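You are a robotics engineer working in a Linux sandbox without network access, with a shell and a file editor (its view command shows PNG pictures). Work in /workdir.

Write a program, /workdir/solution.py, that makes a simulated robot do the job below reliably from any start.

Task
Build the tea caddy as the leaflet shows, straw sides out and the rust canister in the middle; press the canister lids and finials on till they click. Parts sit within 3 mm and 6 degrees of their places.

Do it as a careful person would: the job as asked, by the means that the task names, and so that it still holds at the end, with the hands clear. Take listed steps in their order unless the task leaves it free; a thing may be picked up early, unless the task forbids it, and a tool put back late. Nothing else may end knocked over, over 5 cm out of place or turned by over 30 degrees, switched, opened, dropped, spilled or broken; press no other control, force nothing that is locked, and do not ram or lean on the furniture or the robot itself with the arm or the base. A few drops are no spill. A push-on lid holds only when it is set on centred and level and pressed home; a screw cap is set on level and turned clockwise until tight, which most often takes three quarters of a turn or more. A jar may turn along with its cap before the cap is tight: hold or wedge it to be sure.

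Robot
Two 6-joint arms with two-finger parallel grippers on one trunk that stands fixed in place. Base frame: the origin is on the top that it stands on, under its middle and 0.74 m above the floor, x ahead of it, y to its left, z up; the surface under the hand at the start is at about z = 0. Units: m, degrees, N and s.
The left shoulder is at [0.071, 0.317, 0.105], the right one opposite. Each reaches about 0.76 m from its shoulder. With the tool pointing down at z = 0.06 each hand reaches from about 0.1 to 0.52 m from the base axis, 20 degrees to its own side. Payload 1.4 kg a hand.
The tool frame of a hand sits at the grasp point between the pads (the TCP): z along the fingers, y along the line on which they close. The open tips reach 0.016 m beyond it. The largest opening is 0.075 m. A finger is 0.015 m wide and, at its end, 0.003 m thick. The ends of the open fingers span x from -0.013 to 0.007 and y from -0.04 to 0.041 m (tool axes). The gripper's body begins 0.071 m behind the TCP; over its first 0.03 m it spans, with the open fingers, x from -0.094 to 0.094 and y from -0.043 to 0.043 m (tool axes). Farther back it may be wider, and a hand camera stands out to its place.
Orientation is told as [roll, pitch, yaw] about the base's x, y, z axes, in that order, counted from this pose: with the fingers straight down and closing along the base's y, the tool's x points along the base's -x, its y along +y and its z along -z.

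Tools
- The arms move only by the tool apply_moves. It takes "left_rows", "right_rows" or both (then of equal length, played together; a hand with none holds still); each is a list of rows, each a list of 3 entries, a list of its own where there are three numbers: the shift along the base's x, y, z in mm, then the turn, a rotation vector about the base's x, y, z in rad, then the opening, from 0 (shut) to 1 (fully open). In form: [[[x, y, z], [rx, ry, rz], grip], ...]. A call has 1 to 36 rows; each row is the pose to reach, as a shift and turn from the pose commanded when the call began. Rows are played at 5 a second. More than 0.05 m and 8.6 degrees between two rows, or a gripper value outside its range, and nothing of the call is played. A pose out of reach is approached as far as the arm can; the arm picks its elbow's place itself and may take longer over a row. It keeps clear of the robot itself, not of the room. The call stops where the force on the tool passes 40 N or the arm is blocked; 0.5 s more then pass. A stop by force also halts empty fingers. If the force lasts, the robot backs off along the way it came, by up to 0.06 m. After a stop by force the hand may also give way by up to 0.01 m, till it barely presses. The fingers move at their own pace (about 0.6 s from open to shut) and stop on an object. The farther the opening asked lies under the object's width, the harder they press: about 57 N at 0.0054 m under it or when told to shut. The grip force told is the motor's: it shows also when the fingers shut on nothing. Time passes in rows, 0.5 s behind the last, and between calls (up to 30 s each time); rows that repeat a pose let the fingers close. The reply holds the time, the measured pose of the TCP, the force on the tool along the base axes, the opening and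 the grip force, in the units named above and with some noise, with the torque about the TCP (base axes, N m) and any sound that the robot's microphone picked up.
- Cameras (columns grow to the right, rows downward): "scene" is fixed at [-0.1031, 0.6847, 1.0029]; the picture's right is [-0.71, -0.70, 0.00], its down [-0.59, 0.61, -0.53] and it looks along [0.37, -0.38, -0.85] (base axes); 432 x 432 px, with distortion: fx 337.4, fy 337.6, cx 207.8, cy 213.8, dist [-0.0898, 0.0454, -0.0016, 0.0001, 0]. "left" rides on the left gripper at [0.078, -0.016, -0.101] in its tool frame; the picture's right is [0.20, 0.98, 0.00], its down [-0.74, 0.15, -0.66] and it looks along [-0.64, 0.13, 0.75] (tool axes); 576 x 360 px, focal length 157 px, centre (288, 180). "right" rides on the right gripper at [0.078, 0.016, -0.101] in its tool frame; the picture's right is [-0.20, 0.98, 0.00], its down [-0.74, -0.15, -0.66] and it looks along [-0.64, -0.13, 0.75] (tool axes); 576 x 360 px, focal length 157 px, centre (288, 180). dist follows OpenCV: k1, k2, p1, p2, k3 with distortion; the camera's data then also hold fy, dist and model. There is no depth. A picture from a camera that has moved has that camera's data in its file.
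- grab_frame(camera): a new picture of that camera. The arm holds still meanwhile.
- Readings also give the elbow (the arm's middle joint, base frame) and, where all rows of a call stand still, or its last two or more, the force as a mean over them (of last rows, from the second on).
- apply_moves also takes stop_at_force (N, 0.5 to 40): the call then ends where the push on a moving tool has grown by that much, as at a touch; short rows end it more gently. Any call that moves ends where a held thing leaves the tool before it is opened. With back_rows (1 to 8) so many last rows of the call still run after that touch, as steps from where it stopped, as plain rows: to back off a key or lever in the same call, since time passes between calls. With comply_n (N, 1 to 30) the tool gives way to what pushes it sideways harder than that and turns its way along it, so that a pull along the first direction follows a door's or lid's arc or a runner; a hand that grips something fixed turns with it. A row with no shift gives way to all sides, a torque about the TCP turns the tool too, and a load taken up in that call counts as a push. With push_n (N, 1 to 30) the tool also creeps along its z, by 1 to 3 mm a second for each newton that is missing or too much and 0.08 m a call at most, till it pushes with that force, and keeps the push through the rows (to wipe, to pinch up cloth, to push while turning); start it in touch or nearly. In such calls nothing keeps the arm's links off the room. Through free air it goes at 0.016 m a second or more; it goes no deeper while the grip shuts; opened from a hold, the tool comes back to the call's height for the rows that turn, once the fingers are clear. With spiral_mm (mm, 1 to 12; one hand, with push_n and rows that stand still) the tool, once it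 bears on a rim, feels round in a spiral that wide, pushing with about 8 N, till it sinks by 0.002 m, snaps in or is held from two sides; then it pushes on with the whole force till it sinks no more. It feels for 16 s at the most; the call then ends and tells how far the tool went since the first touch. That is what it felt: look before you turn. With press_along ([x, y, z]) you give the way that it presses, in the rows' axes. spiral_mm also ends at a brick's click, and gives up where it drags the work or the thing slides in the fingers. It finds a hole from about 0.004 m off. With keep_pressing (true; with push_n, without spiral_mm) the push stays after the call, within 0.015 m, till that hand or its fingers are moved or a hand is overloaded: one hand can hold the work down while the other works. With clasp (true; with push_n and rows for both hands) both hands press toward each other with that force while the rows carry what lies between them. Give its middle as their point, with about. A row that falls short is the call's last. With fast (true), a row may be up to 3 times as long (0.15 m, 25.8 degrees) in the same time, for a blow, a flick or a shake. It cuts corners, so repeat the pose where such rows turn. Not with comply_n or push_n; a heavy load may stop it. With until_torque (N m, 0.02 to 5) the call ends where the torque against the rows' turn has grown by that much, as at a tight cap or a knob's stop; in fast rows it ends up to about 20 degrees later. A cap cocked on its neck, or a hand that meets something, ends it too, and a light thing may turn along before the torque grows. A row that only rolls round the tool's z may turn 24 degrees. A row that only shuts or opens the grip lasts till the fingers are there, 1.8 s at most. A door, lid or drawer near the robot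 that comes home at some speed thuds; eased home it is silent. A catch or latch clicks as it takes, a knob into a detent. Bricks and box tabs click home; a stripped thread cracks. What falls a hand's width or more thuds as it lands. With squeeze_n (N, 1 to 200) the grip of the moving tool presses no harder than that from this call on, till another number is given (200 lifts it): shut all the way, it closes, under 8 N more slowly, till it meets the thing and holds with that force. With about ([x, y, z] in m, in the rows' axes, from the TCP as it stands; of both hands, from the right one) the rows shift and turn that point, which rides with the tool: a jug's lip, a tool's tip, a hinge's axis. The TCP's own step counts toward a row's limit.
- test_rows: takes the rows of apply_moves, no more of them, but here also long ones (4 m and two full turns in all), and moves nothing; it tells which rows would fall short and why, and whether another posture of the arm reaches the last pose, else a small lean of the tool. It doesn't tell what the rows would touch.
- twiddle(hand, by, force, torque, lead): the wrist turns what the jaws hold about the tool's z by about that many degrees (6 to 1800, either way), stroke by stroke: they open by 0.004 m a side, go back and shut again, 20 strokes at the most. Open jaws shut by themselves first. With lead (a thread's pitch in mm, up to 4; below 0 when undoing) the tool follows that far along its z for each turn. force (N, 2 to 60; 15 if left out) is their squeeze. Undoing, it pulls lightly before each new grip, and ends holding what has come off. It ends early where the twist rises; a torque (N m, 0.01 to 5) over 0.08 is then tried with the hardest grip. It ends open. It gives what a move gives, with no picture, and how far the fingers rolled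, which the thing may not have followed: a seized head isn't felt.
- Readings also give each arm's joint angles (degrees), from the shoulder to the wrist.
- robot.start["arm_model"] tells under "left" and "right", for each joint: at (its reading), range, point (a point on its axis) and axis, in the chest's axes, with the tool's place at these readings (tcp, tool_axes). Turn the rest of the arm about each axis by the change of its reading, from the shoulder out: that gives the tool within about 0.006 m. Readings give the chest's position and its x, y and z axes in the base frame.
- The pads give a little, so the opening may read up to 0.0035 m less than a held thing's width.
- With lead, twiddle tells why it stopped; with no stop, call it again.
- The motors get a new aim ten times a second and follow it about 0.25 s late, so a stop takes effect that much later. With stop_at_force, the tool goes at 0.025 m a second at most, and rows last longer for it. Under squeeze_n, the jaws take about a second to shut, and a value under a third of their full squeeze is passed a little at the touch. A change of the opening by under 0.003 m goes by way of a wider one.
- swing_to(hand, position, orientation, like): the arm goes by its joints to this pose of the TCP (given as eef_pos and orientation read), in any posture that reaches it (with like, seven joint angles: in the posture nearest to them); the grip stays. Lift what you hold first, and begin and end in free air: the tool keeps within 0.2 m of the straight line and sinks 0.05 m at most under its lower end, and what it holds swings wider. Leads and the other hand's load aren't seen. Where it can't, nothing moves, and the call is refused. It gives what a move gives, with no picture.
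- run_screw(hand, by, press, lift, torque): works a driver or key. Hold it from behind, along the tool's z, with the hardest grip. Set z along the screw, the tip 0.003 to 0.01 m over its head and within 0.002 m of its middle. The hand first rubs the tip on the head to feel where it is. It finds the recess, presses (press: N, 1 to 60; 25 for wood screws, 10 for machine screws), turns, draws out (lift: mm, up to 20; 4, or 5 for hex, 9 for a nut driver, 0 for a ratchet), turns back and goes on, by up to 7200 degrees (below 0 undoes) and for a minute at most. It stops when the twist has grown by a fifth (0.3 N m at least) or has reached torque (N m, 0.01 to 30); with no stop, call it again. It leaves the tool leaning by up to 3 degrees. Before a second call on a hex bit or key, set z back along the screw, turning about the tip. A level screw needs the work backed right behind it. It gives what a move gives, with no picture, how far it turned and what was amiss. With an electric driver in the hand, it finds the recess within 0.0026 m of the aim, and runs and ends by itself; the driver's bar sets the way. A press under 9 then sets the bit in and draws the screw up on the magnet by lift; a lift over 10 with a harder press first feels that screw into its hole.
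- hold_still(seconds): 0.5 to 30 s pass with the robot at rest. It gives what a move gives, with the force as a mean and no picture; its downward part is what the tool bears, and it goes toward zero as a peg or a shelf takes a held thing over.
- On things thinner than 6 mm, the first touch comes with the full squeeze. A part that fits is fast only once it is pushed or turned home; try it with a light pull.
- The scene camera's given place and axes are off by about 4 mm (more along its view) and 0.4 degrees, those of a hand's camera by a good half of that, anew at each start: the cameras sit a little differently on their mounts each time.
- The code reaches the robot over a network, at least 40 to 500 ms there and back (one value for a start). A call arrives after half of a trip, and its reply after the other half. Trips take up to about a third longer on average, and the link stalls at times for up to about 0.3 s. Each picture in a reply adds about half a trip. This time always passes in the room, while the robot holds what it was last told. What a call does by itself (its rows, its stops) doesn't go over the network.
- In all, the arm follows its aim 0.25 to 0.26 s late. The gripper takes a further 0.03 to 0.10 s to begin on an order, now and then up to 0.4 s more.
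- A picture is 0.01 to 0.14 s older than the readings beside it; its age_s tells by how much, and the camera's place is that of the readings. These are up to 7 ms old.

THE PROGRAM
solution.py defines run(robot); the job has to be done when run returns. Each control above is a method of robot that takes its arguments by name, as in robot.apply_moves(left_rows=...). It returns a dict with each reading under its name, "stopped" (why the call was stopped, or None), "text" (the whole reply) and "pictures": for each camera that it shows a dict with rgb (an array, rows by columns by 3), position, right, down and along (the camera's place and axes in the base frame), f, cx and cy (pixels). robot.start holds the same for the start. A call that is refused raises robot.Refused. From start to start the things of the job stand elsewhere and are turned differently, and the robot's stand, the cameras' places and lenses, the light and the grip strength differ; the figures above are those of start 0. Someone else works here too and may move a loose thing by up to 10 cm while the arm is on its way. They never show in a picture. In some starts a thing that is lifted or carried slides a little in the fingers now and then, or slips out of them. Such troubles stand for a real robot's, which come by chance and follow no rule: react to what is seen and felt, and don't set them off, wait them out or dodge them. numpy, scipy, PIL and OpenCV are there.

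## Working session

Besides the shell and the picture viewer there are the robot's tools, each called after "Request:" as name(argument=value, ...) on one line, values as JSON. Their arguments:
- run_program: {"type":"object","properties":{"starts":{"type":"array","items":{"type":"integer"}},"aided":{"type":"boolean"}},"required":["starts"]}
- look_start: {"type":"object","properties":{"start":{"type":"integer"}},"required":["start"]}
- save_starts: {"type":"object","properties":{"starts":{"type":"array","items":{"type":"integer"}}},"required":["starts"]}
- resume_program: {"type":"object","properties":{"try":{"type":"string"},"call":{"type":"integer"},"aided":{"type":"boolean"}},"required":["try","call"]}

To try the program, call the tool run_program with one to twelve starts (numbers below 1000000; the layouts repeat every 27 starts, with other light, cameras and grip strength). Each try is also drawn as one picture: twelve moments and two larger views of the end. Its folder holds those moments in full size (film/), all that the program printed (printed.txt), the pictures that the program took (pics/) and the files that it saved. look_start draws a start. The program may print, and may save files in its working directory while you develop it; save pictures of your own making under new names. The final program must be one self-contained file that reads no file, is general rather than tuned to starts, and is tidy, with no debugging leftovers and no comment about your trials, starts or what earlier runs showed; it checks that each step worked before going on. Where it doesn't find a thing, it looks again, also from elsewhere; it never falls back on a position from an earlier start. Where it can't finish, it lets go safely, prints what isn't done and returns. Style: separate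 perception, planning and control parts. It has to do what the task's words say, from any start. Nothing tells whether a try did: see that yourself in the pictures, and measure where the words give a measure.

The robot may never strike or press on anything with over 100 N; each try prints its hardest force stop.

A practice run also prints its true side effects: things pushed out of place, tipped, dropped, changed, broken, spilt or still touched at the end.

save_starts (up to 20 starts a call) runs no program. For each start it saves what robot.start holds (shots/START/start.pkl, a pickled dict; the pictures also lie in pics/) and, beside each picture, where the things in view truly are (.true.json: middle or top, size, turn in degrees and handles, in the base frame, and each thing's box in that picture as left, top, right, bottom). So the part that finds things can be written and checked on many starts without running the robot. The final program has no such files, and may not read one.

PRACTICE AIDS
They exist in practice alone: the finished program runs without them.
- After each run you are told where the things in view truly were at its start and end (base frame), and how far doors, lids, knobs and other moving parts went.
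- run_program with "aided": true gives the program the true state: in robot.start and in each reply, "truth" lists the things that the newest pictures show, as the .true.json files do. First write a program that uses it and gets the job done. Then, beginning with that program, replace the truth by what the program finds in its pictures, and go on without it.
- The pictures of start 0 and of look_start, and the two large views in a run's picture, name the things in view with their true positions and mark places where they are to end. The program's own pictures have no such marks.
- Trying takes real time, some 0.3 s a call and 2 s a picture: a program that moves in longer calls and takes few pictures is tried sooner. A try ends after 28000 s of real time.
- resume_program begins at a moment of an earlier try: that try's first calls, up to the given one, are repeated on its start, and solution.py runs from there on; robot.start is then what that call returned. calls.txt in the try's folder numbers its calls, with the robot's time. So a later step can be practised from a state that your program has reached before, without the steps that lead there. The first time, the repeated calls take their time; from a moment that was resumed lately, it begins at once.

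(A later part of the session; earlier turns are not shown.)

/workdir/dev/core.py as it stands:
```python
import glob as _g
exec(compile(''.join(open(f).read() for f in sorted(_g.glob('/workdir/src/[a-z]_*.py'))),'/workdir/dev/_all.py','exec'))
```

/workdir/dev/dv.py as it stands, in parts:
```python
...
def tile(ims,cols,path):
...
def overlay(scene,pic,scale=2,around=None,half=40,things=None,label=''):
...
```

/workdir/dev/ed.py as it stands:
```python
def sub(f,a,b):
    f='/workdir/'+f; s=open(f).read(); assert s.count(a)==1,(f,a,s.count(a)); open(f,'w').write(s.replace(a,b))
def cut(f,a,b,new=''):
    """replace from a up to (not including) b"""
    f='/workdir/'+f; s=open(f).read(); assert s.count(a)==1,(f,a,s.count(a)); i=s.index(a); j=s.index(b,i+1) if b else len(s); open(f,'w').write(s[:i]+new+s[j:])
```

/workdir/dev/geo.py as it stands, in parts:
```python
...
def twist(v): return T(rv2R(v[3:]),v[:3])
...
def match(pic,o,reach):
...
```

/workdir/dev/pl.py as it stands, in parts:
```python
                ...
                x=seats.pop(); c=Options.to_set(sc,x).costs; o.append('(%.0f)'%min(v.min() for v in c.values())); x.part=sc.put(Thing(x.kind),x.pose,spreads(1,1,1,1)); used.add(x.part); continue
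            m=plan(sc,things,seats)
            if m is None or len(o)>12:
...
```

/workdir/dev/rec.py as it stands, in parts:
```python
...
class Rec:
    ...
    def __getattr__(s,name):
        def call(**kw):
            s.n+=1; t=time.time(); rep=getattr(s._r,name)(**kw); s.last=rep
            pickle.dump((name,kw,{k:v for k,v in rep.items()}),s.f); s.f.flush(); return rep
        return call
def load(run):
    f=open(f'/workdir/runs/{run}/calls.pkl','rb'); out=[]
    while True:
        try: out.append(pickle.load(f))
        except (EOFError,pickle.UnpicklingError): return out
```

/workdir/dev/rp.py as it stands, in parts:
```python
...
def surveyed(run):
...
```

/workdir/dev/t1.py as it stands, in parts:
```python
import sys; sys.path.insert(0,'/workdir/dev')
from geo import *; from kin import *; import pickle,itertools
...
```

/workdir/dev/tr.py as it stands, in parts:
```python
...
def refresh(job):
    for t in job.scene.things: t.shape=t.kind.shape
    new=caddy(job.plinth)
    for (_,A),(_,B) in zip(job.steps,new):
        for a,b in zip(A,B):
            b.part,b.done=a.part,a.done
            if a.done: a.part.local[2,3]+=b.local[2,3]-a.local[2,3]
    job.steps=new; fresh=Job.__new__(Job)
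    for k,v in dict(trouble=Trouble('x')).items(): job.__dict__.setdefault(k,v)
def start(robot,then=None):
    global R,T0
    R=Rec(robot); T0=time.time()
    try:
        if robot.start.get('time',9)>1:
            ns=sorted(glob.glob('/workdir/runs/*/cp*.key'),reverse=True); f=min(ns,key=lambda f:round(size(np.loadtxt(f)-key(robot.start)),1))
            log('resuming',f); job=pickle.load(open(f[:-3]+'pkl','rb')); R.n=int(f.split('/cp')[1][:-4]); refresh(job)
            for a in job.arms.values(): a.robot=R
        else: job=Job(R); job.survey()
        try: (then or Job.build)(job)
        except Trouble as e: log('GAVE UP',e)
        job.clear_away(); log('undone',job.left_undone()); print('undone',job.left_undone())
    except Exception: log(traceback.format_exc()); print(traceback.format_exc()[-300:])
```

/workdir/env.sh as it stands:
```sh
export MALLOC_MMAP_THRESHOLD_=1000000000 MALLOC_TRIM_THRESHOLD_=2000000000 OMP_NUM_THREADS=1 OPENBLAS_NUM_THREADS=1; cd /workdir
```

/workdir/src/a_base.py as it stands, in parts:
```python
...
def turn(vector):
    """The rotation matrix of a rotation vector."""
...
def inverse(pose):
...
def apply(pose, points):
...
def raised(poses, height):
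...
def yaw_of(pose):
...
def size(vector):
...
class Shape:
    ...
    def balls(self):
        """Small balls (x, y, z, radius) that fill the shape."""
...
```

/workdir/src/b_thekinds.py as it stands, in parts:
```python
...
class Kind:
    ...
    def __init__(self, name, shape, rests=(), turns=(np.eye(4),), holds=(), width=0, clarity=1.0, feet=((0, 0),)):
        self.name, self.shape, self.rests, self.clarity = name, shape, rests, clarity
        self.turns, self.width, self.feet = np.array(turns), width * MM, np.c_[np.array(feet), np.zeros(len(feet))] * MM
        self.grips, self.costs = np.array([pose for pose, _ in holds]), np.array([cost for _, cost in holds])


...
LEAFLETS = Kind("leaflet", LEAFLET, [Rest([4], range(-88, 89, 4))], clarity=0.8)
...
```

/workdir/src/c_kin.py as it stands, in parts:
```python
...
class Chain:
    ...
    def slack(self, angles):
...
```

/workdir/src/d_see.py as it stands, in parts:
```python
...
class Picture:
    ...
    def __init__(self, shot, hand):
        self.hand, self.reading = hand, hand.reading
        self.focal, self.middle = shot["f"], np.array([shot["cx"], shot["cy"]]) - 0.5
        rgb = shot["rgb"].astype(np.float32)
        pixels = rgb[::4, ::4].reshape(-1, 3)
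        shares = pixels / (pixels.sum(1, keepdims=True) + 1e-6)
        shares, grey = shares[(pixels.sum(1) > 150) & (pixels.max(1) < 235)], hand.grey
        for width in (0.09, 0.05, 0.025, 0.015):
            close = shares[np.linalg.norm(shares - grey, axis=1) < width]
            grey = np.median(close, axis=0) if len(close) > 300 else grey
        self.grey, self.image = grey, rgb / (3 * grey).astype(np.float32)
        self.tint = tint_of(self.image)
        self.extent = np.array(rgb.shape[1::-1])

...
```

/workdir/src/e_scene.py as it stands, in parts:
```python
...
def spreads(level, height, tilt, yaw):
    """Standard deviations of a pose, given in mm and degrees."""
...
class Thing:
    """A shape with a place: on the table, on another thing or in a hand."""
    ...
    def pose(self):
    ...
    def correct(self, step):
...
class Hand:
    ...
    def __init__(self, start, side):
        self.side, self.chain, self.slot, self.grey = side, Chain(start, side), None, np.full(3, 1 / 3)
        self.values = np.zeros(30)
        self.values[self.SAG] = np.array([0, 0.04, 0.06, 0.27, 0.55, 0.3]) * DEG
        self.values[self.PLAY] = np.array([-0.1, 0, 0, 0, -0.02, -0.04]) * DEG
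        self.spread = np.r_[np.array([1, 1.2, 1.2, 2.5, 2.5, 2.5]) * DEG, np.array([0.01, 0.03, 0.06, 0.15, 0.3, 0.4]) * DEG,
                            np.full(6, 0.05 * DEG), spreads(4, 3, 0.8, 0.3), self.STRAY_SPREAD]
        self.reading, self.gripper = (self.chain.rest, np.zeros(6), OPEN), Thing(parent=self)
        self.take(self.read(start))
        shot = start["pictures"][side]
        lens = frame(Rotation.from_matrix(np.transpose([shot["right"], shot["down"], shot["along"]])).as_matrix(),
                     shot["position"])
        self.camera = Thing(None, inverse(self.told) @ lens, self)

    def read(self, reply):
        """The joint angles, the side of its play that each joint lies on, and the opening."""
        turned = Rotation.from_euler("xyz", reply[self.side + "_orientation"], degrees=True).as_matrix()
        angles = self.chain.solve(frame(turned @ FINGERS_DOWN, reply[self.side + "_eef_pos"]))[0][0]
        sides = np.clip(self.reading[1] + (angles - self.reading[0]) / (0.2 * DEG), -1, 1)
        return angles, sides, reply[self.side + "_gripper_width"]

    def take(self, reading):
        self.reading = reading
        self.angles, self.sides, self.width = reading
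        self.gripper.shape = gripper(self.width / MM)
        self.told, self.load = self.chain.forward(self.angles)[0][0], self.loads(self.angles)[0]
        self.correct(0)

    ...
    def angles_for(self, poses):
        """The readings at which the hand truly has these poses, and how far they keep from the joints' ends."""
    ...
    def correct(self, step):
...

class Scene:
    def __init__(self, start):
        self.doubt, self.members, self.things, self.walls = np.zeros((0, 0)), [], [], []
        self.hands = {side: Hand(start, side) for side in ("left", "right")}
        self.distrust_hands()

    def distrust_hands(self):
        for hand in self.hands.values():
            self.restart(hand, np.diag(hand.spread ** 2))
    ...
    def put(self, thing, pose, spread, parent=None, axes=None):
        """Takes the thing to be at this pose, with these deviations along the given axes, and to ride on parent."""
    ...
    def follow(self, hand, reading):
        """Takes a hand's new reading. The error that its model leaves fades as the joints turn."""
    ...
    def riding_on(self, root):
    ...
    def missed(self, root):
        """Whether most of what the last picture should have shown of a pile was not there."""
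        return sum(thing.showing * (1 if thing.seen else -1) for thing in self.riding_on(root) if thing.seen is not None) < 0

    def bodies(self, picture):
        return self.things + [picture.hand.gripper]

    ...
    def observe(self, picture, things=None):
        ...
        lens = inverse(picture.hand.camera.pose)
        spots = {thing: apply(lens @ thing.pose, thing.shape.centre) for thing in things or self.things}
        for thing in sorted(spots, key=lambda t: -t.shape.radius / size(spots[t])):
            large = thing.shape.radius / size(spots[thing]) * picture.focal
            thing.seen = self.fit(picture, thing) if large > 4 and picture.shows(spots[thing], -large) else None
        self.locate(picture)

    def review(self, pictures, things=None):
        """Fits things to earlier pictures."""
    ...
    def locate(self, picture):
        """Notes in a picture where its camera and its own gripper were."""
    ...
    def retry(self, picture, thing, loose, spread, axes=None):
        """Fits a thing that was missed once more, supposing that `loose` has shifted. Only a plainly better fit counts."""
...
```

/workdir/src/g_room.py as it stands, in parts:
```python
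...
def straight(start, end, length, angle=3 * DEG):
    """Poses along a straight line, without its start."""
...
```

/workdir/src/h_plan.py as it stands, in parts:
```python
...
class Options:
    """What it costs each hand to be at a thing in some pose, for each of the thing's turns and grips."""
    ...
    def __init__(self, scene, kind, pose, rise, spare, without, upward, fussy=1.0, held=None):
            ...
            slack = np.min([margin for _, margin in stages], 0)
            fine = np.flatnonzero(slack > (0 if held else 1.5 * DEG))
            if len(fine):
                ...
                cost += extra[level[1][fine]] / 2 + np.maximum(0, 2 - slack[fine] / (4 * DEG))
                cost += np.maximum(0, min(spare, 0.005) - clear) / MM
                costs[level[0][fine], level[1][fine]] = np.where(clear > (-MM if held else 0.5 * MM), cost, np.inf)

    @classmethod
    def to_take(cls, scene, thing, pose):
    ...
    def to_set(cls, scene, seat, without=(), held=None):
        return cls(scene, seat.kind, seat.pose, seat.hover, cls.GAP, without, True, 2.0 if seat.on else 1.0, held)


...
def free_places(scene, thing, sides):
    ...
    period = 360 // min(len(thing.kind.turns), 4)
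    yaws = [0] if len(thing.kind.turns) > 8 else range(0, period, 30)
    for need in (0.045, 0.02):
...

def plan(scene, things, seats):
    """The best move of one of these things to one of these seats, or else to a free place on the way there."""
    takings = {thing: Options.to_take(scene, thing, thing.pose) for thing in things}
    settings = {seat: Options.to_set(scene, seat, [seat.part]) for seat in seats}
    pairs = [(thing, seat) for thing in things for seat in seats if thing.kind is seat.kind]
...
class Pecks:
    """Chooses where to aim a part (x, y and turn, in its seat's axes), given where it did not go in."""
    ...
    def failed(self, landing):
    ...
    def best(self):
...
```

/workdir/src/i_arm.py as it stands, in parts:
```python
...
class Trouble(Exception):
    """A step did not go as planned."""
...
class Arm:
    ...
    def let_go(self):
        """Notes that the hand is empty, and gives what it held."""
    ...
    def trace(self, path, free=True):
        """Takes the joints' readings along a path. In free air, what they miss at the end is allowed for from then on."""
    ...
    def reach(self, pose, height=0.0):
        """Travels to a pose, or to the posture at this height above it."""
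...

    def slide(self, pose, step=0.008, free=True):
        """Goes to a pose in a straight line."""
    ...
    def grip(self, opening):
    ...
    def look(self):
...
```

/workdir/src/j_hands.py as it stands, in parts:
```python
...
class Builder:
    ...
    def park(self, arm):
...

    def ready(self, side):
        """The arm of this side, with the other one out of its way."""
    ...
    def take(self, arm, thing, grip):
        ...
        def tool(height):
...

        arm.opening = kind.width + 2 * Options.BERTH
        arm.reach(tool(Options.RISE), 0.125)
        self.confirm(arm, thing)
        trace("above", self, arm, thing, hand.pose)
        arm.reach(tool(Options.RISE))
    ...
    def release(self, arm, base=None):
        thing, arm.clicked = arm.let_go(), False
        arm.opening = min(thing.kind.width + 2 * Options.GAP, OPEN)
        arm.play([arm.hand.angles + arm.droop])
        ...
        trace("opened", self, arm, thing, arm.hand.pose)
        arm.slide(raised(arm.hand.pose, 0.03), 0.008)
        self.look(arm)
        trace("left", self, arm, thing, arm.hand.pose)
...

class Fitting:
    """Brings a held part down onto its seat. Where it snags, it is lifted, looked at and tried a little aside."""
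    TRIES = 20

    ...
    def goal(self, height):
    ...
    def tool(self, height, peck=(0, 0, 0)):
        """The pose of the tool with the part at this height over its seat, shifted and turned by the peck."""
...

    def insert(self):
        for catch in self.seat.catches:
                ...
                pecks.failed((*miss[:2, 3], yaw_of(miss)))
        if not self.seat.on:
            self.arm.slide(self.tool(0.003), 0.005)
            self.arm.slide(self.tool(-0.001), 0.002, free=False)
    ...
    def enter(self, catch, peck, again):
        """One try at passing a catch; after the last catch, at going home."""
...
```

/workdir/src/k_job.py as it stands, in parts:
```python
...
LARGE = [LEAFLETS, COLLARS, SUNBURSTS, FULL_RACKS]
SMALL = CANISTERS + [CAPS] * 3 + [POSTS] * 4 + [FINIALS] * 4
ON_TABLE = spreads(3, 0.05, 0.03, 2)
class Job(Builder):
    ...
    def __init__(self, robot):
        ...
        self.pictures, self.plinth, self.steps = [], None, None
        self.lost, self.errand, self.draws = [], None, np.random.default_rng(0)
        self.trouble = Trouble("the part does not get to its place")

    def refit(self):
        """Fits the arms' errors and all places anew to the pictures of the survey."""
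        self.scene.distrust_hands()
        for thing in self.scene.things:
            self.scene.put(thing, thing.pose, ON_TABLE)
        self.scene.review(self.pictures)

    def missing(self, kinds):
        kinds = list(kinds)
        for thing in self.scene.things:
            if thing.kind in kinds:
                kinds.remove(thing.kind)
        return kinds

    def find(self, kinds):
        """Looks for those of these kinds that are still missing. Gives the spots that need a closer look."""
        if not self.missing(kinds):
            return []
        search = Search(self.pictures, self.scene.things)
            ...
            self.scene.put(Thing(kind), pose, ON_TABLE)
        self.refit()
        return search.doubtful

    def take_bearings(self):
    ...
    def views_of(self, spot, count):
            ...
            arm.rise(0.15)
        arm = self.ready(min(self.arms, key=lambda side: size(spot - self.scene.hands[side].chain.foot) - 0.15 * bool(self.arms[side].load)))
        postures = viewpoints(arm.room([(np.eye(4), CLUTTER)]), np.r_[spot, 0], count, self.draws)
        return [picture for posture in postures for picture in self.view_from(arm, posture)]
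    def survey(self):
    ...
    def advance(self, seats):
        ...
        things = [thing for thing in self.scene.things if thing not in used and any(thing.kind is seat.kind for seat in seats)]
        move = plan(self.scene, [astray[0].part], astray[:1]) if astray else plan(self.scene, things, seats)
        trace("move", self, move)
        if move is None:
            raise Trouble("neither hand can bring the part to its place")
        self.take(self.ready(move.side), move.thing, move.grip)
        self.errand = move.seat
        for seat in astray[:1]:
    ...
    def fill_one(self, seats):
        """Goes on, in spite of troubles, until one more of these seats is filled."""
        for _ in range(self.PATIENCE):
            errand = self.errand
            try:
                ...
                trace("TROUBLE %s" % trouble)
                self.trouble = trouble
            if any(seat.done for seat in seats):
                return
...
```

```bash
. /workdir/env.sh; cd /workdir; cp -r src /workdir/src_v2; for r in 014_start0 014_start3 016_start0 017_start2 017_start5 017_start6 017_start7 017_start9; do echo "== $r"; python - $r <<'E'
import sys,re
L=open(f'/workdir/runs/{sys.argv[1]}/log.txt').read().split('\n'); cur=None; out=[]
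for l in L:
    if l.startswith('move') and "'" in l: cur=[l.split("'")[3].split()[-1][:4]+('~' if 'relay' in l else ''),0,'']; out.append(cur)
    elif cur and ' stuck ' in l: cur[1]+=1
    elif cur and re.match(r'\d+ left ',l): m=re.search(r'seen (\w+) (\S+)',l); cur[2]=m.group(1)[0]+m.group(2).split('/')[0][1:]+'/'+m.group(2).split('/')[1][1:] if m else '?'
print(' '.join(f'{a}:{b}{c}' for a,b,c in out))
E
done
```

```text
== 014_start0
cani:0T.82/.61 cani:0T.76/.52 cani:2T.92/.52 lid:0T.96/.49 lid~:0T.00/.87 lid:0T.93/.64 lid~:0T.90/.75 lid:1T.80/.51 post:0F.33/0.02 post:1T.65/.54 post:0T.77/.64 post:0 post~:0T.90/.84 post:0T.86/.69 pane:0
== 014_start3
cani:0T.62/.54 cani:0T.77/.66 cani:0T.61/.47 lid:0T.00/.69 lid~:0T.93/.82 lid:0T.90/.35 lid~:0T.95/.83 lid:13T.00/.99 lid:11T.77/.26 post:1T.76/.42 post:0T.89/.78 post:0T.76/.60 post:0F.41/.18 pane:0
== 016_start0
pane:0T.69/.31 pane:0T.78/.42 pane:0T.75/.46 pane:1T.00/.73 coll:0T.89/.67 fini:0T.86/.85 fini:0T.96/.79 fini:0T.97/.71 fini~:0T.00/.92 fini:0T.93/.80 lid:0T.98/.94
== 017_start2
cani:0T.72/.50 cani:0T.63/.49 cani:0T.84/.72 lid:0T.90/.75 lid:0T.87/.55 lid~:0T.98/.00 lid:0T.71/.77 post:1T.80/.74 post:0T.85/.74 post:0T.75/.59
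== 017_start5
cani:0T.67/.42 cani:0T.81/.47 cani:0T.89/.52 lid:0T.92/.56 lid:0 lid:3F.44/.42 lid~:0T.00/.72 lid:3T.00/.00 lid:21T.00/.00 lid:21T.00/.00 lid:21T.00/.00 lid:21T.00/.00
== 017_start6
cani:0T.88/.77 cani:0T.65/.57 cani:0T.71/.38 lid:0T.96/.65 lid~:0T.96/.78 lid:0T.91/.39 lid~:0T.96/.81 lid:21T.00/.97 lid:0T.74/.26 post:1T.81/.73 post:0T.73/.44 post:0T.61/.30 post:0T.83/.73 pane:0 pane:0F.16/0.14 pane:0
== 017_start7
cani:0T.81/.61 cani:0T.93/.84 cani:0T.66/.51 lid:0T.96/.80 lid~:0T.00/.99 lid:0T.95/.58 lid:0T.94/.89 post:0T.72/.34 post:0T.82/.70 post:0F.54/.22 post:0T.81/.69 pane:0T.81/.54 pane:0T.94/.74 pane:0T.89/.63 pane~:0T.68/.31 pane:0T.66/.38 coll:0T.91/.79 fini:0T.97/.79 fini:0T.00/.85 fini:0T.95/.81 fini~:0T.95/.99 fini:0T.00/.90 lid:0T.00/.99
== 017_start9
cani:0T.63/.68 cani:0T.76/.50 cani:6T.73/.71 lid:2 lid:0T.94/.89 lid:0T.96/.86 lid:0T.96/.89 lid:0T.96/.85
```

```bash
. /workdir/env.sh; cd /workdir/dev; cat > /tmp/e1.py <<'E'
import sys; sys.path.insert(0,'/workdir/dev')
from ed import *
# --- leaflet is no landmark; refit retries
sub('src/e_scene.py','''        spots = {thing: apply(lens @ thing.pose, thing.shape.centre) for thing in things or self.things}
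''','''        spots = {thing: apply(lens @ thing.pose, thing.shape.centre) for thing in things or self.things
                 if thing.kind is not LEAFLETS}
''')
sub('src/e_scene.py','''        self.locate(picture)

    def review''','''        picture.agreement = agreement(spots)
        self.locate(picture)

    def review''')
cut('src/e_scene.py','''        return sum(thing.showing * (1 if thing.seen''','''
    def bodies''','''        return agreement(self.riding_on(root)) < 0
''')
sub('src/e_scene.py','''class Scene:
''','''def agreement(things):
    """How much of these things the last picture showed where it was expected, less how much it did not."""
    return sum(thing.showing * (1 if thing.seen else -1) for thing in things if thing.seen is not None)


class Scene:
''')
sub('src/e_scene.py','''        self.camera = Thing(None, inverse(self.told) @ lens, self)
''','''        self.camera = Thing(None, inverse(self.told) @ lens, self)
        self.nominal = self.values, self.camera.local

    def forget(self):
        """Goes back to the robot's own model."""
        self.values, self.camera.local = self.nominal
        self.correct(0)
''')
sub('src/e_scene.py','''        self.values = np.zeros(30)
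''','''        self.values = np.zeros(30)
''')
sub('src/e_scene.py','''        self.nominal = self.values, self''','''        self.nominal = self.values.copy(), self''')
sub('src/e_scene.py','''        self.values, self.camera.local = self.nominal
''','''        self.values, self.camera.local = self.nominal[0].copy(), self.nominal[1]
''')
sub('src/d_see.py','''        self.hand, self.reading = hand, hand.reading
''','''        self.hand, self.reading, self.agreement = hand, hand.reading, 0
''')
cut('src/k_job.py','''    def refit(self):''','''    def missing''','''    def refit(self):
        """Fits the arms' errors and all places anew to the pictures of the survey; if an arm goes astray, in another order."""
        pictures, astray = self.pictures, []
        for _ in range(4):
            for hand in astray:
                hand.forget()
                pictures = sorted(pictures, key=lambda picture: picture.hand is hand and self.draws.random())
            self.scene.distrust_hands()
            for thing in self.scene.things:
                self.scene.put(thing, thing.pose, ON_TABLE)
            self.scene.review(pictures)
            astray = [hand for hand in self.scene.hands.values()
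                      if sum(picture.agreement for picture in pictures if picture.hand is hand) < 0]
            if not astray:
                break
            trace("astray %s" % [hand.side for hand in astray])

''')
sub('src/k_job.py','''        self.refit()
        doubtful = self.find(LARGE) + self.find(SMALL)
        for spot''','''        self.scene.things = [self.plinth]
        self.refit()
        doubtful = self.find(LARGE) + self.find(SMALL)
        for spot''')
sub('src/k_job.py','''        arm = self.ready(min(self.arms, key=lambda side: size(spot - self.scene.hands[side].chain.foot) - 0.15 * bool(self.arms[side].load)))
''','''        arm = min(self.arms.values(), key=lambda arm: size(spot - arm.hand.chain.foot) - 0.15 * bool(arm.load))
        self.make_way(arm)
''')
sub('src/k_job.py','''        self.take(self.ready(move.side), move.thing, move.grip)
''','''        self.make_way(self.arms[move.side])
        self.take(self.arms[move.side], move.thing, move.grip)
''')
cut('src/j_hands.py','''    def ready(self, side):''','''    def take(''','''    def make_way(self, arm):
        """Parks the other arm; where it cannot be, it is only kept clear of."""
        for other in self.arms.values():
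            if other is not arm and not other.load:
                with contextlib.suppress(Trouble):
                    self.park(other)

''')
# --- opening only at the high point
sub('src/j_hands.py','''        arm.opening = kind.width + 2 * Options.BERTH
        arm.reach(tool(Options.RISE), 0.125)
''','''        arm.reach(tool(Options.RISE), 0.125)
        arm.grip(kind.width + 2 * Options.BERTH)
''')
cut('src/j_hands.py','''        arm.slide(raised(arm.hand.pose, 0.03), 0.008)
''','''

class Fitting''','''        top = (apply(thing.pose, thing.shape.balls[:, :3])[:, 2] + thing.shape.balls[:, 3]).max()
        arm.lift(max(top + 0.022 - arm.hand.pose[2, 3], 0.03))
        picture = self.look(arm)
        if thing.seen is False:
            self.scene.retry(picture, thing, thing, spreads(3, 6, 4, 4))
        trace("left", self, arm, thing, arm.hand.pose)
        return thing
''')
sub('src/j_hands.py','''        thing, arm.clicked = arm.let_go(), False
''','''        thing = arm.let_go()
''')
sub('src/i_arm.py','''    def slide(self''','''    def lift(self, height):
        """Draws the hand straight up by this much, or as far as the arm reaches."""
        path, margins = self.hand.angles_for(straight(self.hand.pose, raised(self.hand.pose, height), 0.008))
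        path = path[np.minimum.accumulate(margins) > -1.5 * DEG]
        if len(path):
            self.trace(path)

    def slide(self''')
# --- pecks with a twist
cut('src/j_hands.py','''    def insert(self):''','''        if not self.seat.on:
            self.arm.slide(self.tool(0.003)''','''    def twist(self):
        """Turns a round part by one step, since it may fit better in another turn."""
        turns = self.part.kind.turns
        costs = Options.to_set(self.scene, self.seat, [self.part], self.part).costs[self.arm.side][:, 0]
        now = abs(turns - self.spin).sum((1, 2)).argmin()
        step = min((now - 1, (now + 1) % len(turns)), key=costs.__getitem__)
        if np.isfinite(costs[step]):
            self.spin = turns[step]

    def insert(self):
        self.arm.clicked = False
        for catch in self.seat.catches:
            pecks = [Pecks(self.part.kind.feet) for _ in range(1 + self.part.kind.round)]
            for count, peck in enumerate(itertools.cycle(pecks)):
                if self.enter(catch, peck.best(), count > 0):
                    break
                if count == self.TRIES:
                    raise Trouble("the " + self.part.kind.name + " does not go in")
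                miss = inverse(self.goal(catch)) @ self.part.pose @ inverse(self.spin)
                peck.failed((*miss[:2, 3], yaw_of(miss)))
                if self.part.kind.round:
                    self.twist()
''')
sub('src/b_thekinds.py','''        self.grips, self.costs =''','''        self.round = len(turns) > 8
        self.grips, self.costs =''')
sub('src/h_plan.py','''[0] if len(thing.kind.turns) > 8 else''','''[0] if thing.kind.round else''')
# --- relaxed margins, whim
sub('src/h_plan.py','''slack > (0 if held else 1.5 * DEG))''','''slack > (-0.7 * DEG if held else 0))''')
sub('src/h_plan.py','''                cost += np.maximum(0, min(spare, 0.005) - clear) / MM
                costs[level[0][fine], level[1][fine]] = np.where(clear > (-MM if held else 0.5 * MM), cost, np.inf)
''','''                cost += 3 * np.maximum(0, 1.5 - slack[fine] / DEG)
                cost += np.maximum(0, min(spare, 0.005) - clear) / MM + 4 * np.maximum(0, 0.5 - clear / MM)
                costs[level[0][fine], level[1][fine]] = np.where(clear > -4 * MM, cost, np.inf)
''')
sub('src/h_plan.py','''seat.pose, seat.hover, cls.GAP, without, True, 2.0 if seat.on else 1.0, held)''','''seat.pose, max(seat.hover, cls.RISE), cls.GAP, without, True,
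                   3.5 if seat.on else 1.0, held)''')
sub('src/h_plan.py','''def plan(scene, things, seats):
    """The best move of one of these things to one of these seats, or else to a free place on the way there."""
    takings = {thing: Options.to_take(scene, thing, thing.pose) for thing in things}
''','''def plan(scene, things, seats, whim, draws):
    """The best move of one of these things to one of these seats, or else to a free place on the way there.

    A whim above 0 shakes the costs, so that a move that has failed is not made again in just the same way.
    """
    takings = {thing: Options.to_take(scene, thing, thing.pose) for thing in things}
    for options in takings.values():
        for costs in options.costs.values():
            costs += whim * (draws.random() + draws.random(costs.shape[1]) + draws.random((len(costs), 1)))
''')
sub('src/k_job.py','''        move = plan(self.scene, [astray[0].part], astray[:1]) if astray else plan(self.scene, things, seats)
''','''        things, seats = ([astray[0].part], astray[:1]) if astray else (things, seats)
        move = plan(self.scene, things, seats, self.whim, self.draws)
''')
sub('src/k_job.py','''        self.lost, self.errand, self.draws = [], None, np.random.default_rng(0)
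''','''        self.lost, self.errand, self.whim, self.draws = [], None, 0, np.random.default_rng(0)
''')
sub('src/k_job.py','''        for _ in range(self.PATIENCE):
            errand''','''        self.whim = 0
        for _ in range(self.PATIENCE):
            errand''')
sub('src/k_job.py','''                self.trouble = trouble
''','''                self.whim, self.trouble = self.whim + 1, trouble
''')
sub('dev/pl.py','plan(sc,things,seats)','plan(sc,things,seats,0,np.random.default_rng(0))')
sub('dev/tr.py',"dict(trouble=Trouble('x'))","dict(trouble=Trouble('x'),whim=0)")
sub('dev/tr.py',"""        else: job=Job(R); job.survey()
        try: (then or Job.build)(job)
""","""        else: job=Job(R)
        try:
            if not job.steps: job.survey()
            (then or Job.build)(job)
""")
sub('dev/rec.py',"""            pickle.dump((name""","""            if s.n%100==0: s.f=open(f'calls{s.n:05d}.pkl','wb')
            pickle.dump((name""")
cut('dev/rec.py','def load(run):',None,'''def load(run):
    import glob; out=[]
    for name in sorted(glob.glob(f'/workdir/runs/{run}/calls*.pkl')):
        f=open(name,'rb')
        while True:
            try: out.append(pickle.load(f))
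            except (EOFError,pickle.UnpicklingError): break
    return out
''')
E
python /tmp/e1.py && grep -n "ready(" ../src/*; cat > /tmp/r.py <<'E'
import sys; sys.path.insert(0,'/workdir/dev')
from rp import *
job=surveyed('017_start8'); core.trace=lambda *a:print(a[0]); job.survey(); print([t.kind.name for t in job.scene.things],{s:(h.values[:6]/DEG).round(1) for s,h in job.scene.hands.items()})
print([(t.pose[:3,3],yaw_of(t.pose)/DEG) for t in job.scene.things if t.kind is LEAFLETS],[p.agreement for p in job.pictures])
E
time python /tmp/r.py
```

```text
found 23
['plinth', 'collar', 'leaflet', 'rack', 'sunburst lid', 'finial', 'golden canister', 'canister lid', 'canister lid', 'finial', 'canister lid', 'post', 'finial', 'post', 'post', 'post', 'rust canister', 'finial', 'teal canister', 'short panel', 'short panel', 'long panel', 'long panel'] {'left': array([ 0.8,  0.6, -1.1, -2.7, -0.2, -3.6]), 'right': array([-1.2, -0.4, -0.0,  0.8,  0.7, -2.2])}
[(array([ 0.6,  0.1, -0.0]), np.float64(-2.297427048877138))] [np.int64(789), np.int64(1084), np.int64(990), np.int64(1204), np.int64(978), np.int64(824), np.int64(309), np.int64(825), np.int64(1236), np.int64(909), np.int64(571), np.int64(1043)]
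real	0m38.167s
user	0m37.541s
sys	0m1.341s
```

```bash
. /workdir/env.sh; cd /workdir/dev; cat > /tmp/r.py <<'E'
import sys; sys.path.insert(0,'/workdir/dev')
from rp import *
for run in sys.argv[1:]:
    job=surveyed(run); core.trace=lambda *a:print(a[0],end='; '); job.survey(); sc=job.scene
    L=[t for t in sc.things if t.kind is LEAFLETS]
    print(run,[((t.pose[:3,3]*1000).round(),round(yaw_of(t.pose)/DEG,1)) for t in L],[int(p.agreement) for p in job.pictures],flush=True)
    p=job.pictures[4]; sc.follow(p.hand,p.reading); cv2.imwrite(f'/tmp/lf_{run}.png',overlay(sc,p,1,things=L,label=run))
    pickle.dump(sc,open(f'/tmp/sc_{run}.pkl','wb'))
E
python /tmp/r.py 017_start8 008_start0 008_start18 008_start2 008_start21 > /tmp/o1 2>&1 & python /tmp/r.py 008_start5 008_start9 013_start1 013_start3 > /tmp/o2 2>&1; wait; cat /tmp/o1 /tmp/o2; python - <<'E'
from dv import *
import glob
tile([cv2.imread(f) for f in sorted(glob.glob('/tmp/lf_*.png'))],3,'/workdir/v/a.png')
E
```

```text
found 23; 017_start8 [(array([580.0,  89.0,  -1.0]), np.float64(-2.3))] [789, 1084, 990, 1204, 978, 824, 309, 825, 1236, 909, 571, 1043]
found 23; 008_start0 [(array([555.0, 228.0,  -0.0]), np.float64(0.0))] [942, 1210, 569, 1017, 1171, 729, 596, 1050, 1069, 755, 504, 1068]
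Traceback (most recent call last):
  File "/tmp/r.py", line 4, in <module>
    job=surveyed(run); core.trace=lambda *a:print(a[0],end='; '); job.survey(); sc=job.scene
                                                                  ~~~~~~~~~~^^
  File "/workdir/dev/_all.py", line 1894, in survey
  File "/workdir/dev/rp.py", line 20, in view_from
    rep=R.apply_moves(**{arm.side+'_rows':0}); job.scene.follow(arm.hand,arm.hand.read(rep)); return [job.look(arm)]
  File "/workdir/dev/rp.py", line 9, in apply_moves
    while s.C[j+1][0]=='apply_moves': j+=1
          ~~~^^^^^
IndexError: list index out of range
found 23; 008_start5 [(array([578.0, 216.0,  -0.0]), np.float64(0.3))] [921, 1187, 776, 1092, 1121, 700, 712, 989, 1172, 779, 363, 1037]
found 23; 008_start9 [(array([555.0, 259.0,   1.0]), np.float64(-0.5))] [871, 1281, 630, 1015, 1076, 761, 661, 1098, 1137, 877, 257, 1081]
found 23; 013_start1 [(array([587.0, 251.0,  -0.0]), np.float64(1.3))] [1017, 1228, 645, 954, 963, 716, 771, 875, 998, 789, 342, 995]
looking again for ['rack of panels']; found 23; 013_start3 [(array([570.0, 280.0,   0.0]), np.float64(1.8))] [878, 1328, 778, 990, 1035, 654, 593, 889, 1161, 531, 218, 1162, 655, 609]
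```

View /workdir/v/a.png

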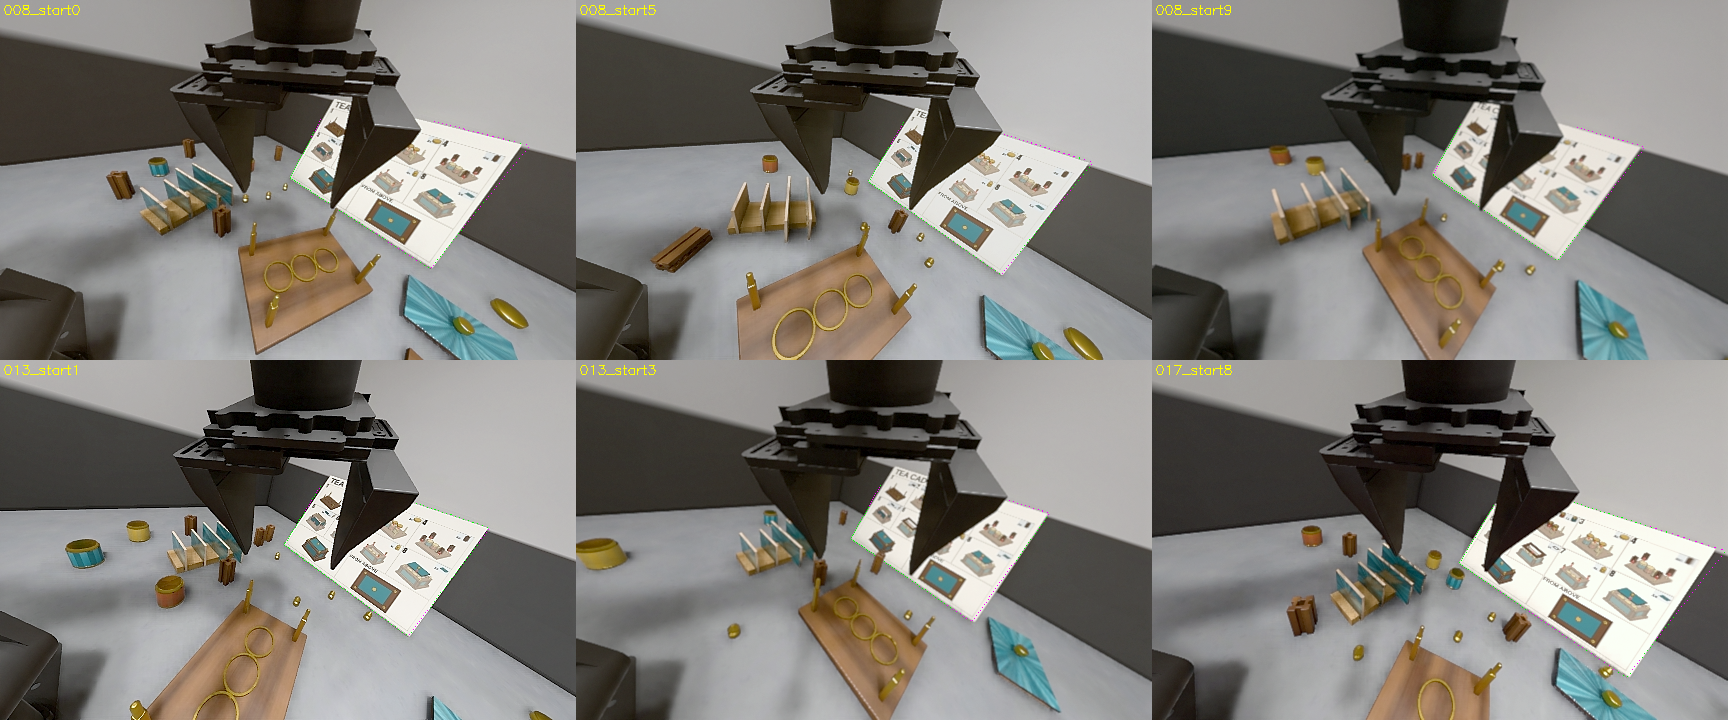

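```bash
. /workdir/env.sh; cd /workdir; cat > solution.py <<'E'
import sys; sys.path.insert(0,'/workdir/dev'); import tr
def run(robot): tr.start(robot, lambda job: tr.trace('checkpoint', job))
E
```

```text
(no output)
```

Request:
run_program(starts=[18,20,23,12])

```text
start 18: the program ran to its end; ended at 91 s after 26 calls; force stops 0; side effects: none; picture: runs/018_start18/film.png
truly, at the start (base frame, m): caddy plinth middle [0.362, 0.186, 0.048], turned -139.0 degrees; teal tea canister middle [0.736, 0.429, 0.021], turned -144.0 degrees; rust tea canister middle [0.694, 0.517, 0.021], turned -168.0 degrees; golden tea canister middle [0.653, 0.305, 0.021], turned 62.0 degrees; grooved post middle [0.621, 0.239, 0.03], turned 180.0 degrees; grooved post middle [0.609, 0.374, 0.03], turned 26.0 degrees; grooved post middle [0.396, 0.358, 0.03], turned 165.0 degrees; grooved post middle [0.262, 0.353, 0.03], turned 168.0 degrees; short straw panel middle [0.446, 0.497, 0.035], turned -149.0 degrees; short straw panel middle [0.467, 0.463, 0.035], turned -149.0 degrees; long straw panel middle [0.488, 0.429, 0.035], turned -149.0 degrees; long straw panel middle [0.509, 0.394, 0.035], turned -149.0 degrees; caddy collar middle [0.136, 0.094, 0.005], turned -130.0 degrees; sunburst lid middle [0.28, -0.046, 0.016], turned -131.0 degrees; canister lid middle [0.192, -0.242, 0.006], turned 170.0 degrees; canister lid middle [0.23, -0.169, 0.006], turned -165.0 degrees
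truly, at the end (base frame, m): caddy plinth middle [0.362, 0.186, 0.048], turned -139.0 degrees; teal tea canister middle [0.736, 0.429, 0.021], turned -144.0 degrees; rust tea canister middle [0.694, 0.517, 0.021], turned -168.0 degrees; golden tea canister middle [0.653, 0.305, 0.021], turned 62.0 degrees; grooved post middle [0.621, 0.239, 0.03], turned 180.0 degrees; grooved post middle [0.609, 0.374, 0.03], turned 26.0 degrees; grooved post middle [0.396, 0.358, 0.03], turned 165.0 degrees; grooved post middle [0.262, 0.353, 0.03], turned 168.0 degrees; short straw panel middle [0.446, 0.497, 0.035], turned -149.0 degrees; short straw panel middle [0.467, 0.463, 0.035], turned -149.0 degrees; long straw panel middle [0.488, 0.429, 0.035], turned -149.0 degrees; long straw panel middle [0.509, 0.394, 0.035], turned -149.0 degrees; caddy collar middle [0.136, 0.094, 0.005], turned -130.0 degrees; sunburst lid middle [0.28, -0.046, 0.016], turned -131.0 degrees; canister lid middle [0.192, -0.242, 0.006], turned 170.0 degrees; canister lid middle [0.23, -0.169, 0.006], turned -165.0 degrees
undone ['canisters', 'canisters', 'canisters', 'canister lids', 'posts', 'panels', 'collar', 'finials', 'sunburst lid']

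start 20: the program ran to its end; ended at 107 s after 28 calls; force stops 0; side effects: none; picture: runs/018_start20/film.png
truly, at the start (base frame, m): caddy plinth middle [0.243, 0.218, 0.048], turned 52.0 degrees; teal tea canister middle [0.561, 0.678, 0.021], turned -172.0 degrees; rust tea canister middle [0.195, 0.539, 0.021], turned -68.0 degrees; golden tea canister middle [0.356, 0.665, 0.021], turned -177.0 degrees; grooved post middle [0.136, 0.568, 0.03], turned -4.0 degrees; grooved post middle [0.304, 0.568, 0.03], turned 29.0 degrees; grooved post middle [0.614, 0.45, 0.03], turned -32.0 degrees; grooved post middle [0.395, 0.323, 0.03], turned -71.0 degrees; short straw panel middle [0.269, 0.462, 0.035], turned -93.0 degrees; short straw panel middle [0.309, 0.459, 0.035], turned -93.0 degrees; long straw panel middle [0.349, 0.457, 0.035], turned -93.0 degrees; long straw panel middle [0.388, 0.454, 0.035], turned -93.0 degrees; caddy collar middle [0.301, -0.03, 0.005], turned -90.0 degrees; sunburst lid middle [0.455, -0.009, 0.016], turned 71.0 degrees; canister lid middle [0.37, -0.2, 0.006], turned -91.0 degrees; canister lid middle [0.154, -0.017, 0.006], turned -10.0 degrees
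truly, at the end (base frame, m): caddy plinth middle [0.243, 0.218, 0.048], turned 52.0 degrees; teal tea canister middle [0.561, 0.678, 0.021], turned -172.0 degrees; rust tea canister middle [0.195, 0.539, 0.021], turned -68.0 degrees; golden tea canister middle [0.356, 0.665, 0.021], turned -177.0 degrees; grooved post middle [0.136, 0.568, 0.03], turned -4.0 degrees; grooved post middle [0.304, 0.568, 0.03], turned 29.0 degrees; grooved post middle [0.614, 0.45, 0.03], turned -32.0 degrees; grooved post middle [0.395, 0.323, 0.03], turned -71.0 degrees; short straw panel middle [0.269, 0.462, 0.035], turned -93.0 degrees; short straw panel middle [0.309, 0.459, 0.035], turned -93.0 degrees; long straw panel middle [0.349, 0.457, 0.035], turned -93.0 degrees; long straw panel middle [0.388, 0.454, 0.035], turned -93.0 degrees; caddy collar middle [0.301, -0.03, 0.005], turned -90.0 degrees; sunburst lid middle [0.455, -0.009, 0.016], turned 71.0 degrees; canister lid middle [0.37, -0.2, 0.006], turned -91.0 degrees; canister lid middle [0.154, -0.017, 0.006], turned -10.0 degrees
undone ['canisters', 'canisters', 'canisters', 'canister lids', 'posts', 'panels', 'collar', 'finials', 'sunburst lid']

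start 23: the program ran to its end; ended at 110 s after 28 calls; force stops 0; side effects: none; picture: runs/018_start23/film.png
truly, at the start (base frame, m): caddy plinth middle [0.332, 0.185, 0.048], turned 6.0 degrees; teal tea canister middle [0.248, 0.732, 0.021], turned 81.0 degrees; rust tea canister middle [0.572, 0.626, 0.021], turned -125.0 degrees; golden tea canister middle [0.12, 0.574, 0.021], turned -87.0 degrees; grooved post middle [0.484, 0.579, 0.03], turned 125.0 degrees; grooved post middle [0.39, 0.385, 0.03], turned 149.0 degrees; grooved post middle [0.367, 0.445, 0.03], turned 46.0 degrees; grooved post middle [0.663, 0.476, 0.03], turned 102.0 degrees; short straw panel middle [0.183, 0.437, 0.035], turned -83.0 degrees; short straw panel middle [0.223, 0.442, 0.035], turned -83.0 degrees; long straw panel middle [0.263, 0.447, 0.035], turned -83.0 degrees; long straw panel middle [0.302, 0.452, 0.035], turned -83.0 degrees; caddy collar middle [0.262, -0.023, 0.005], turned -82.0 degrees; sunburst lid middle [0.431, -0.043, 0.016], turned -92.0 degrees; canister lid middle [0.192, -0.249, 0.006], turned -174.0 degrees; canister lid middle [0.286, -0.172, 0.006], turned 127.0 degrees
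truly, at the end (base frame, m): caddy plinth middle [0.332, 0.185, 0.048], turned 6.0 degrees; teal tea canister middle [0.248, 0.732, 0.021], turned 81.0 degrees; rust tea canister middle [0.572, 0.626, 0.021], turned -125.0 degrees; golden tea canister middle [0.12, 0.574, 0.021], turned -87.0 degrees; grooved post middle [0.484, 0.579, 0.03], turned 125.0 degrees; grooved post middle [0.39, 0.385, 0.03], turned 149.0 degrees; grooved post middle [0.367, 0.445, 0.03], turned 46.0 degrees; grooved post middle [0.663, 0.476, 0.03], turned 102.0 degrees; short straw panel middle [0.183, 0.437, 0.035], turned -83.0 degrees; short straw panel middle [0.223, 0.442, 0.035], turned -83.0 degrees; long straw panel middle [0.263, 0.447, 0.035], turned -83.0 degrees; long straw panel middle [0.302, 0.452, 0.035], turned -83.0 degrees; caddy collar middle [0.262, -0.023, 0.005], turned -82.0 degrees; sunburst lid middle [0.431, -0.043, 0.016], turned -92.0 degrees; canister lid middle [0.286, -0.172, 0.006], turned 127.0 degrees; canister lid middle [0.59, -0.027, 0.006], turned -95.0 degrees
undone ['canisters', 'canisters', 'canisters', 'canister lids', 'posts', 'panels', 'collar', 'finials', 'sunburst lid']

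start 12: the program ran to its end; ended at 109 s after 28 calls; force stops 0; side effects: none; picture: runs/018_start12/film.png
truly, at the start (base frame, m): caddy plinth middle [0.339, 0.237, 0.048], turned -2.0 degrees; teal tea canister middle [0.423, 0.577, 0.021], turned -109.0 degrees; rust tea canister middle [0.476, 0.647, 0.021], turned 73.0 degrees; golden tea canister middle [0.164, 0.558, 0.021], turned -136.0 degrees; grooved post middle [0.49, 0.544, 0.03], turned 164.0 degrees; grooved post middle [0.489, 0.367, 0.03], turned -14.0 degrees; grooved post middle [0.334, 0.377, 0.03], turned -16.0 degrees; grooved post middle [0.628, 0.682, 0.03], turned -169.0 degrees; short straw panel middle [0.3, 0.47, 0.035], turned -94.0 degrees; short straw panel middle [0.34, 0.467, 0.035], turned -94.0 degrees; long straw panel middle [0.38, 0.464, 0.035], turned -94.0 degrees; long straw panel middle [0.42, 0.461, 0.035], turned -94.0 degrees; caddy collar middle [0.228, -0.017, 0.005], turned -60.0 degrees; sunburst lid middle [0.489, 0.002, 0.016], turned -81.0 degrees; canister lid middle [0.375, -0.141, 0.006], turned -21.0 degrees; canister lid middle [0.616, -0.093, 0.006], turned -114.0 degrees
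truly, at the end (base frame, m): caddy plinth middle [0.339, 0.237, 0.048], turned -2.0 degrees; teal tea canister middle [0.423, 0.577, 0.021], turned -109.0 degrees; rust tea canister middle [0.476, 0.647, 0.021], turned 73.0 degrees; golden tea canister middle [0.164, 0.558, 0.021], turned -136.0 degrees; grooved post middle [0.49, 0.544, 0.03], turned 164.0 degrees; grooved post middle [0.489, 0.367, 0.03], turned -14.0 degrees; grooved post middle [0.334, 0.377, 0.03], turned -16.0 degrees; grooved post middle [0.628, 0.682, 0.03], turned -169.0 degrees; short straw panel middle [0.3, 0.47, 0.035], turned -94.0 degrees; short straw panel middle [0.34, 0.467, 0.035], turned -94.0 degrees; long straw panel middle [0.38, 0.464, 0.035], turned -94.0 degrees; long straw panel middle [0.42, 0.461, 0.035], turned -94.0 degrees; caddy collar middle [0.228, -0.017, 0.005], turned -60.0 degrees; sunburst lid middle [0.489, 0.002, 0.016], turned -81.0 degrees; canister lid middle [0.375, -0.141, 0.006], turned -21.0 degrees; canister lid middle [0.616, -0.093, 0.006], turned -114.0 degrees
undone ['canisters', 'canisters', 'canisters', 'canister lids', 'posts', 'panels', 'collar', 'finials', 'sunburst lid']
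```

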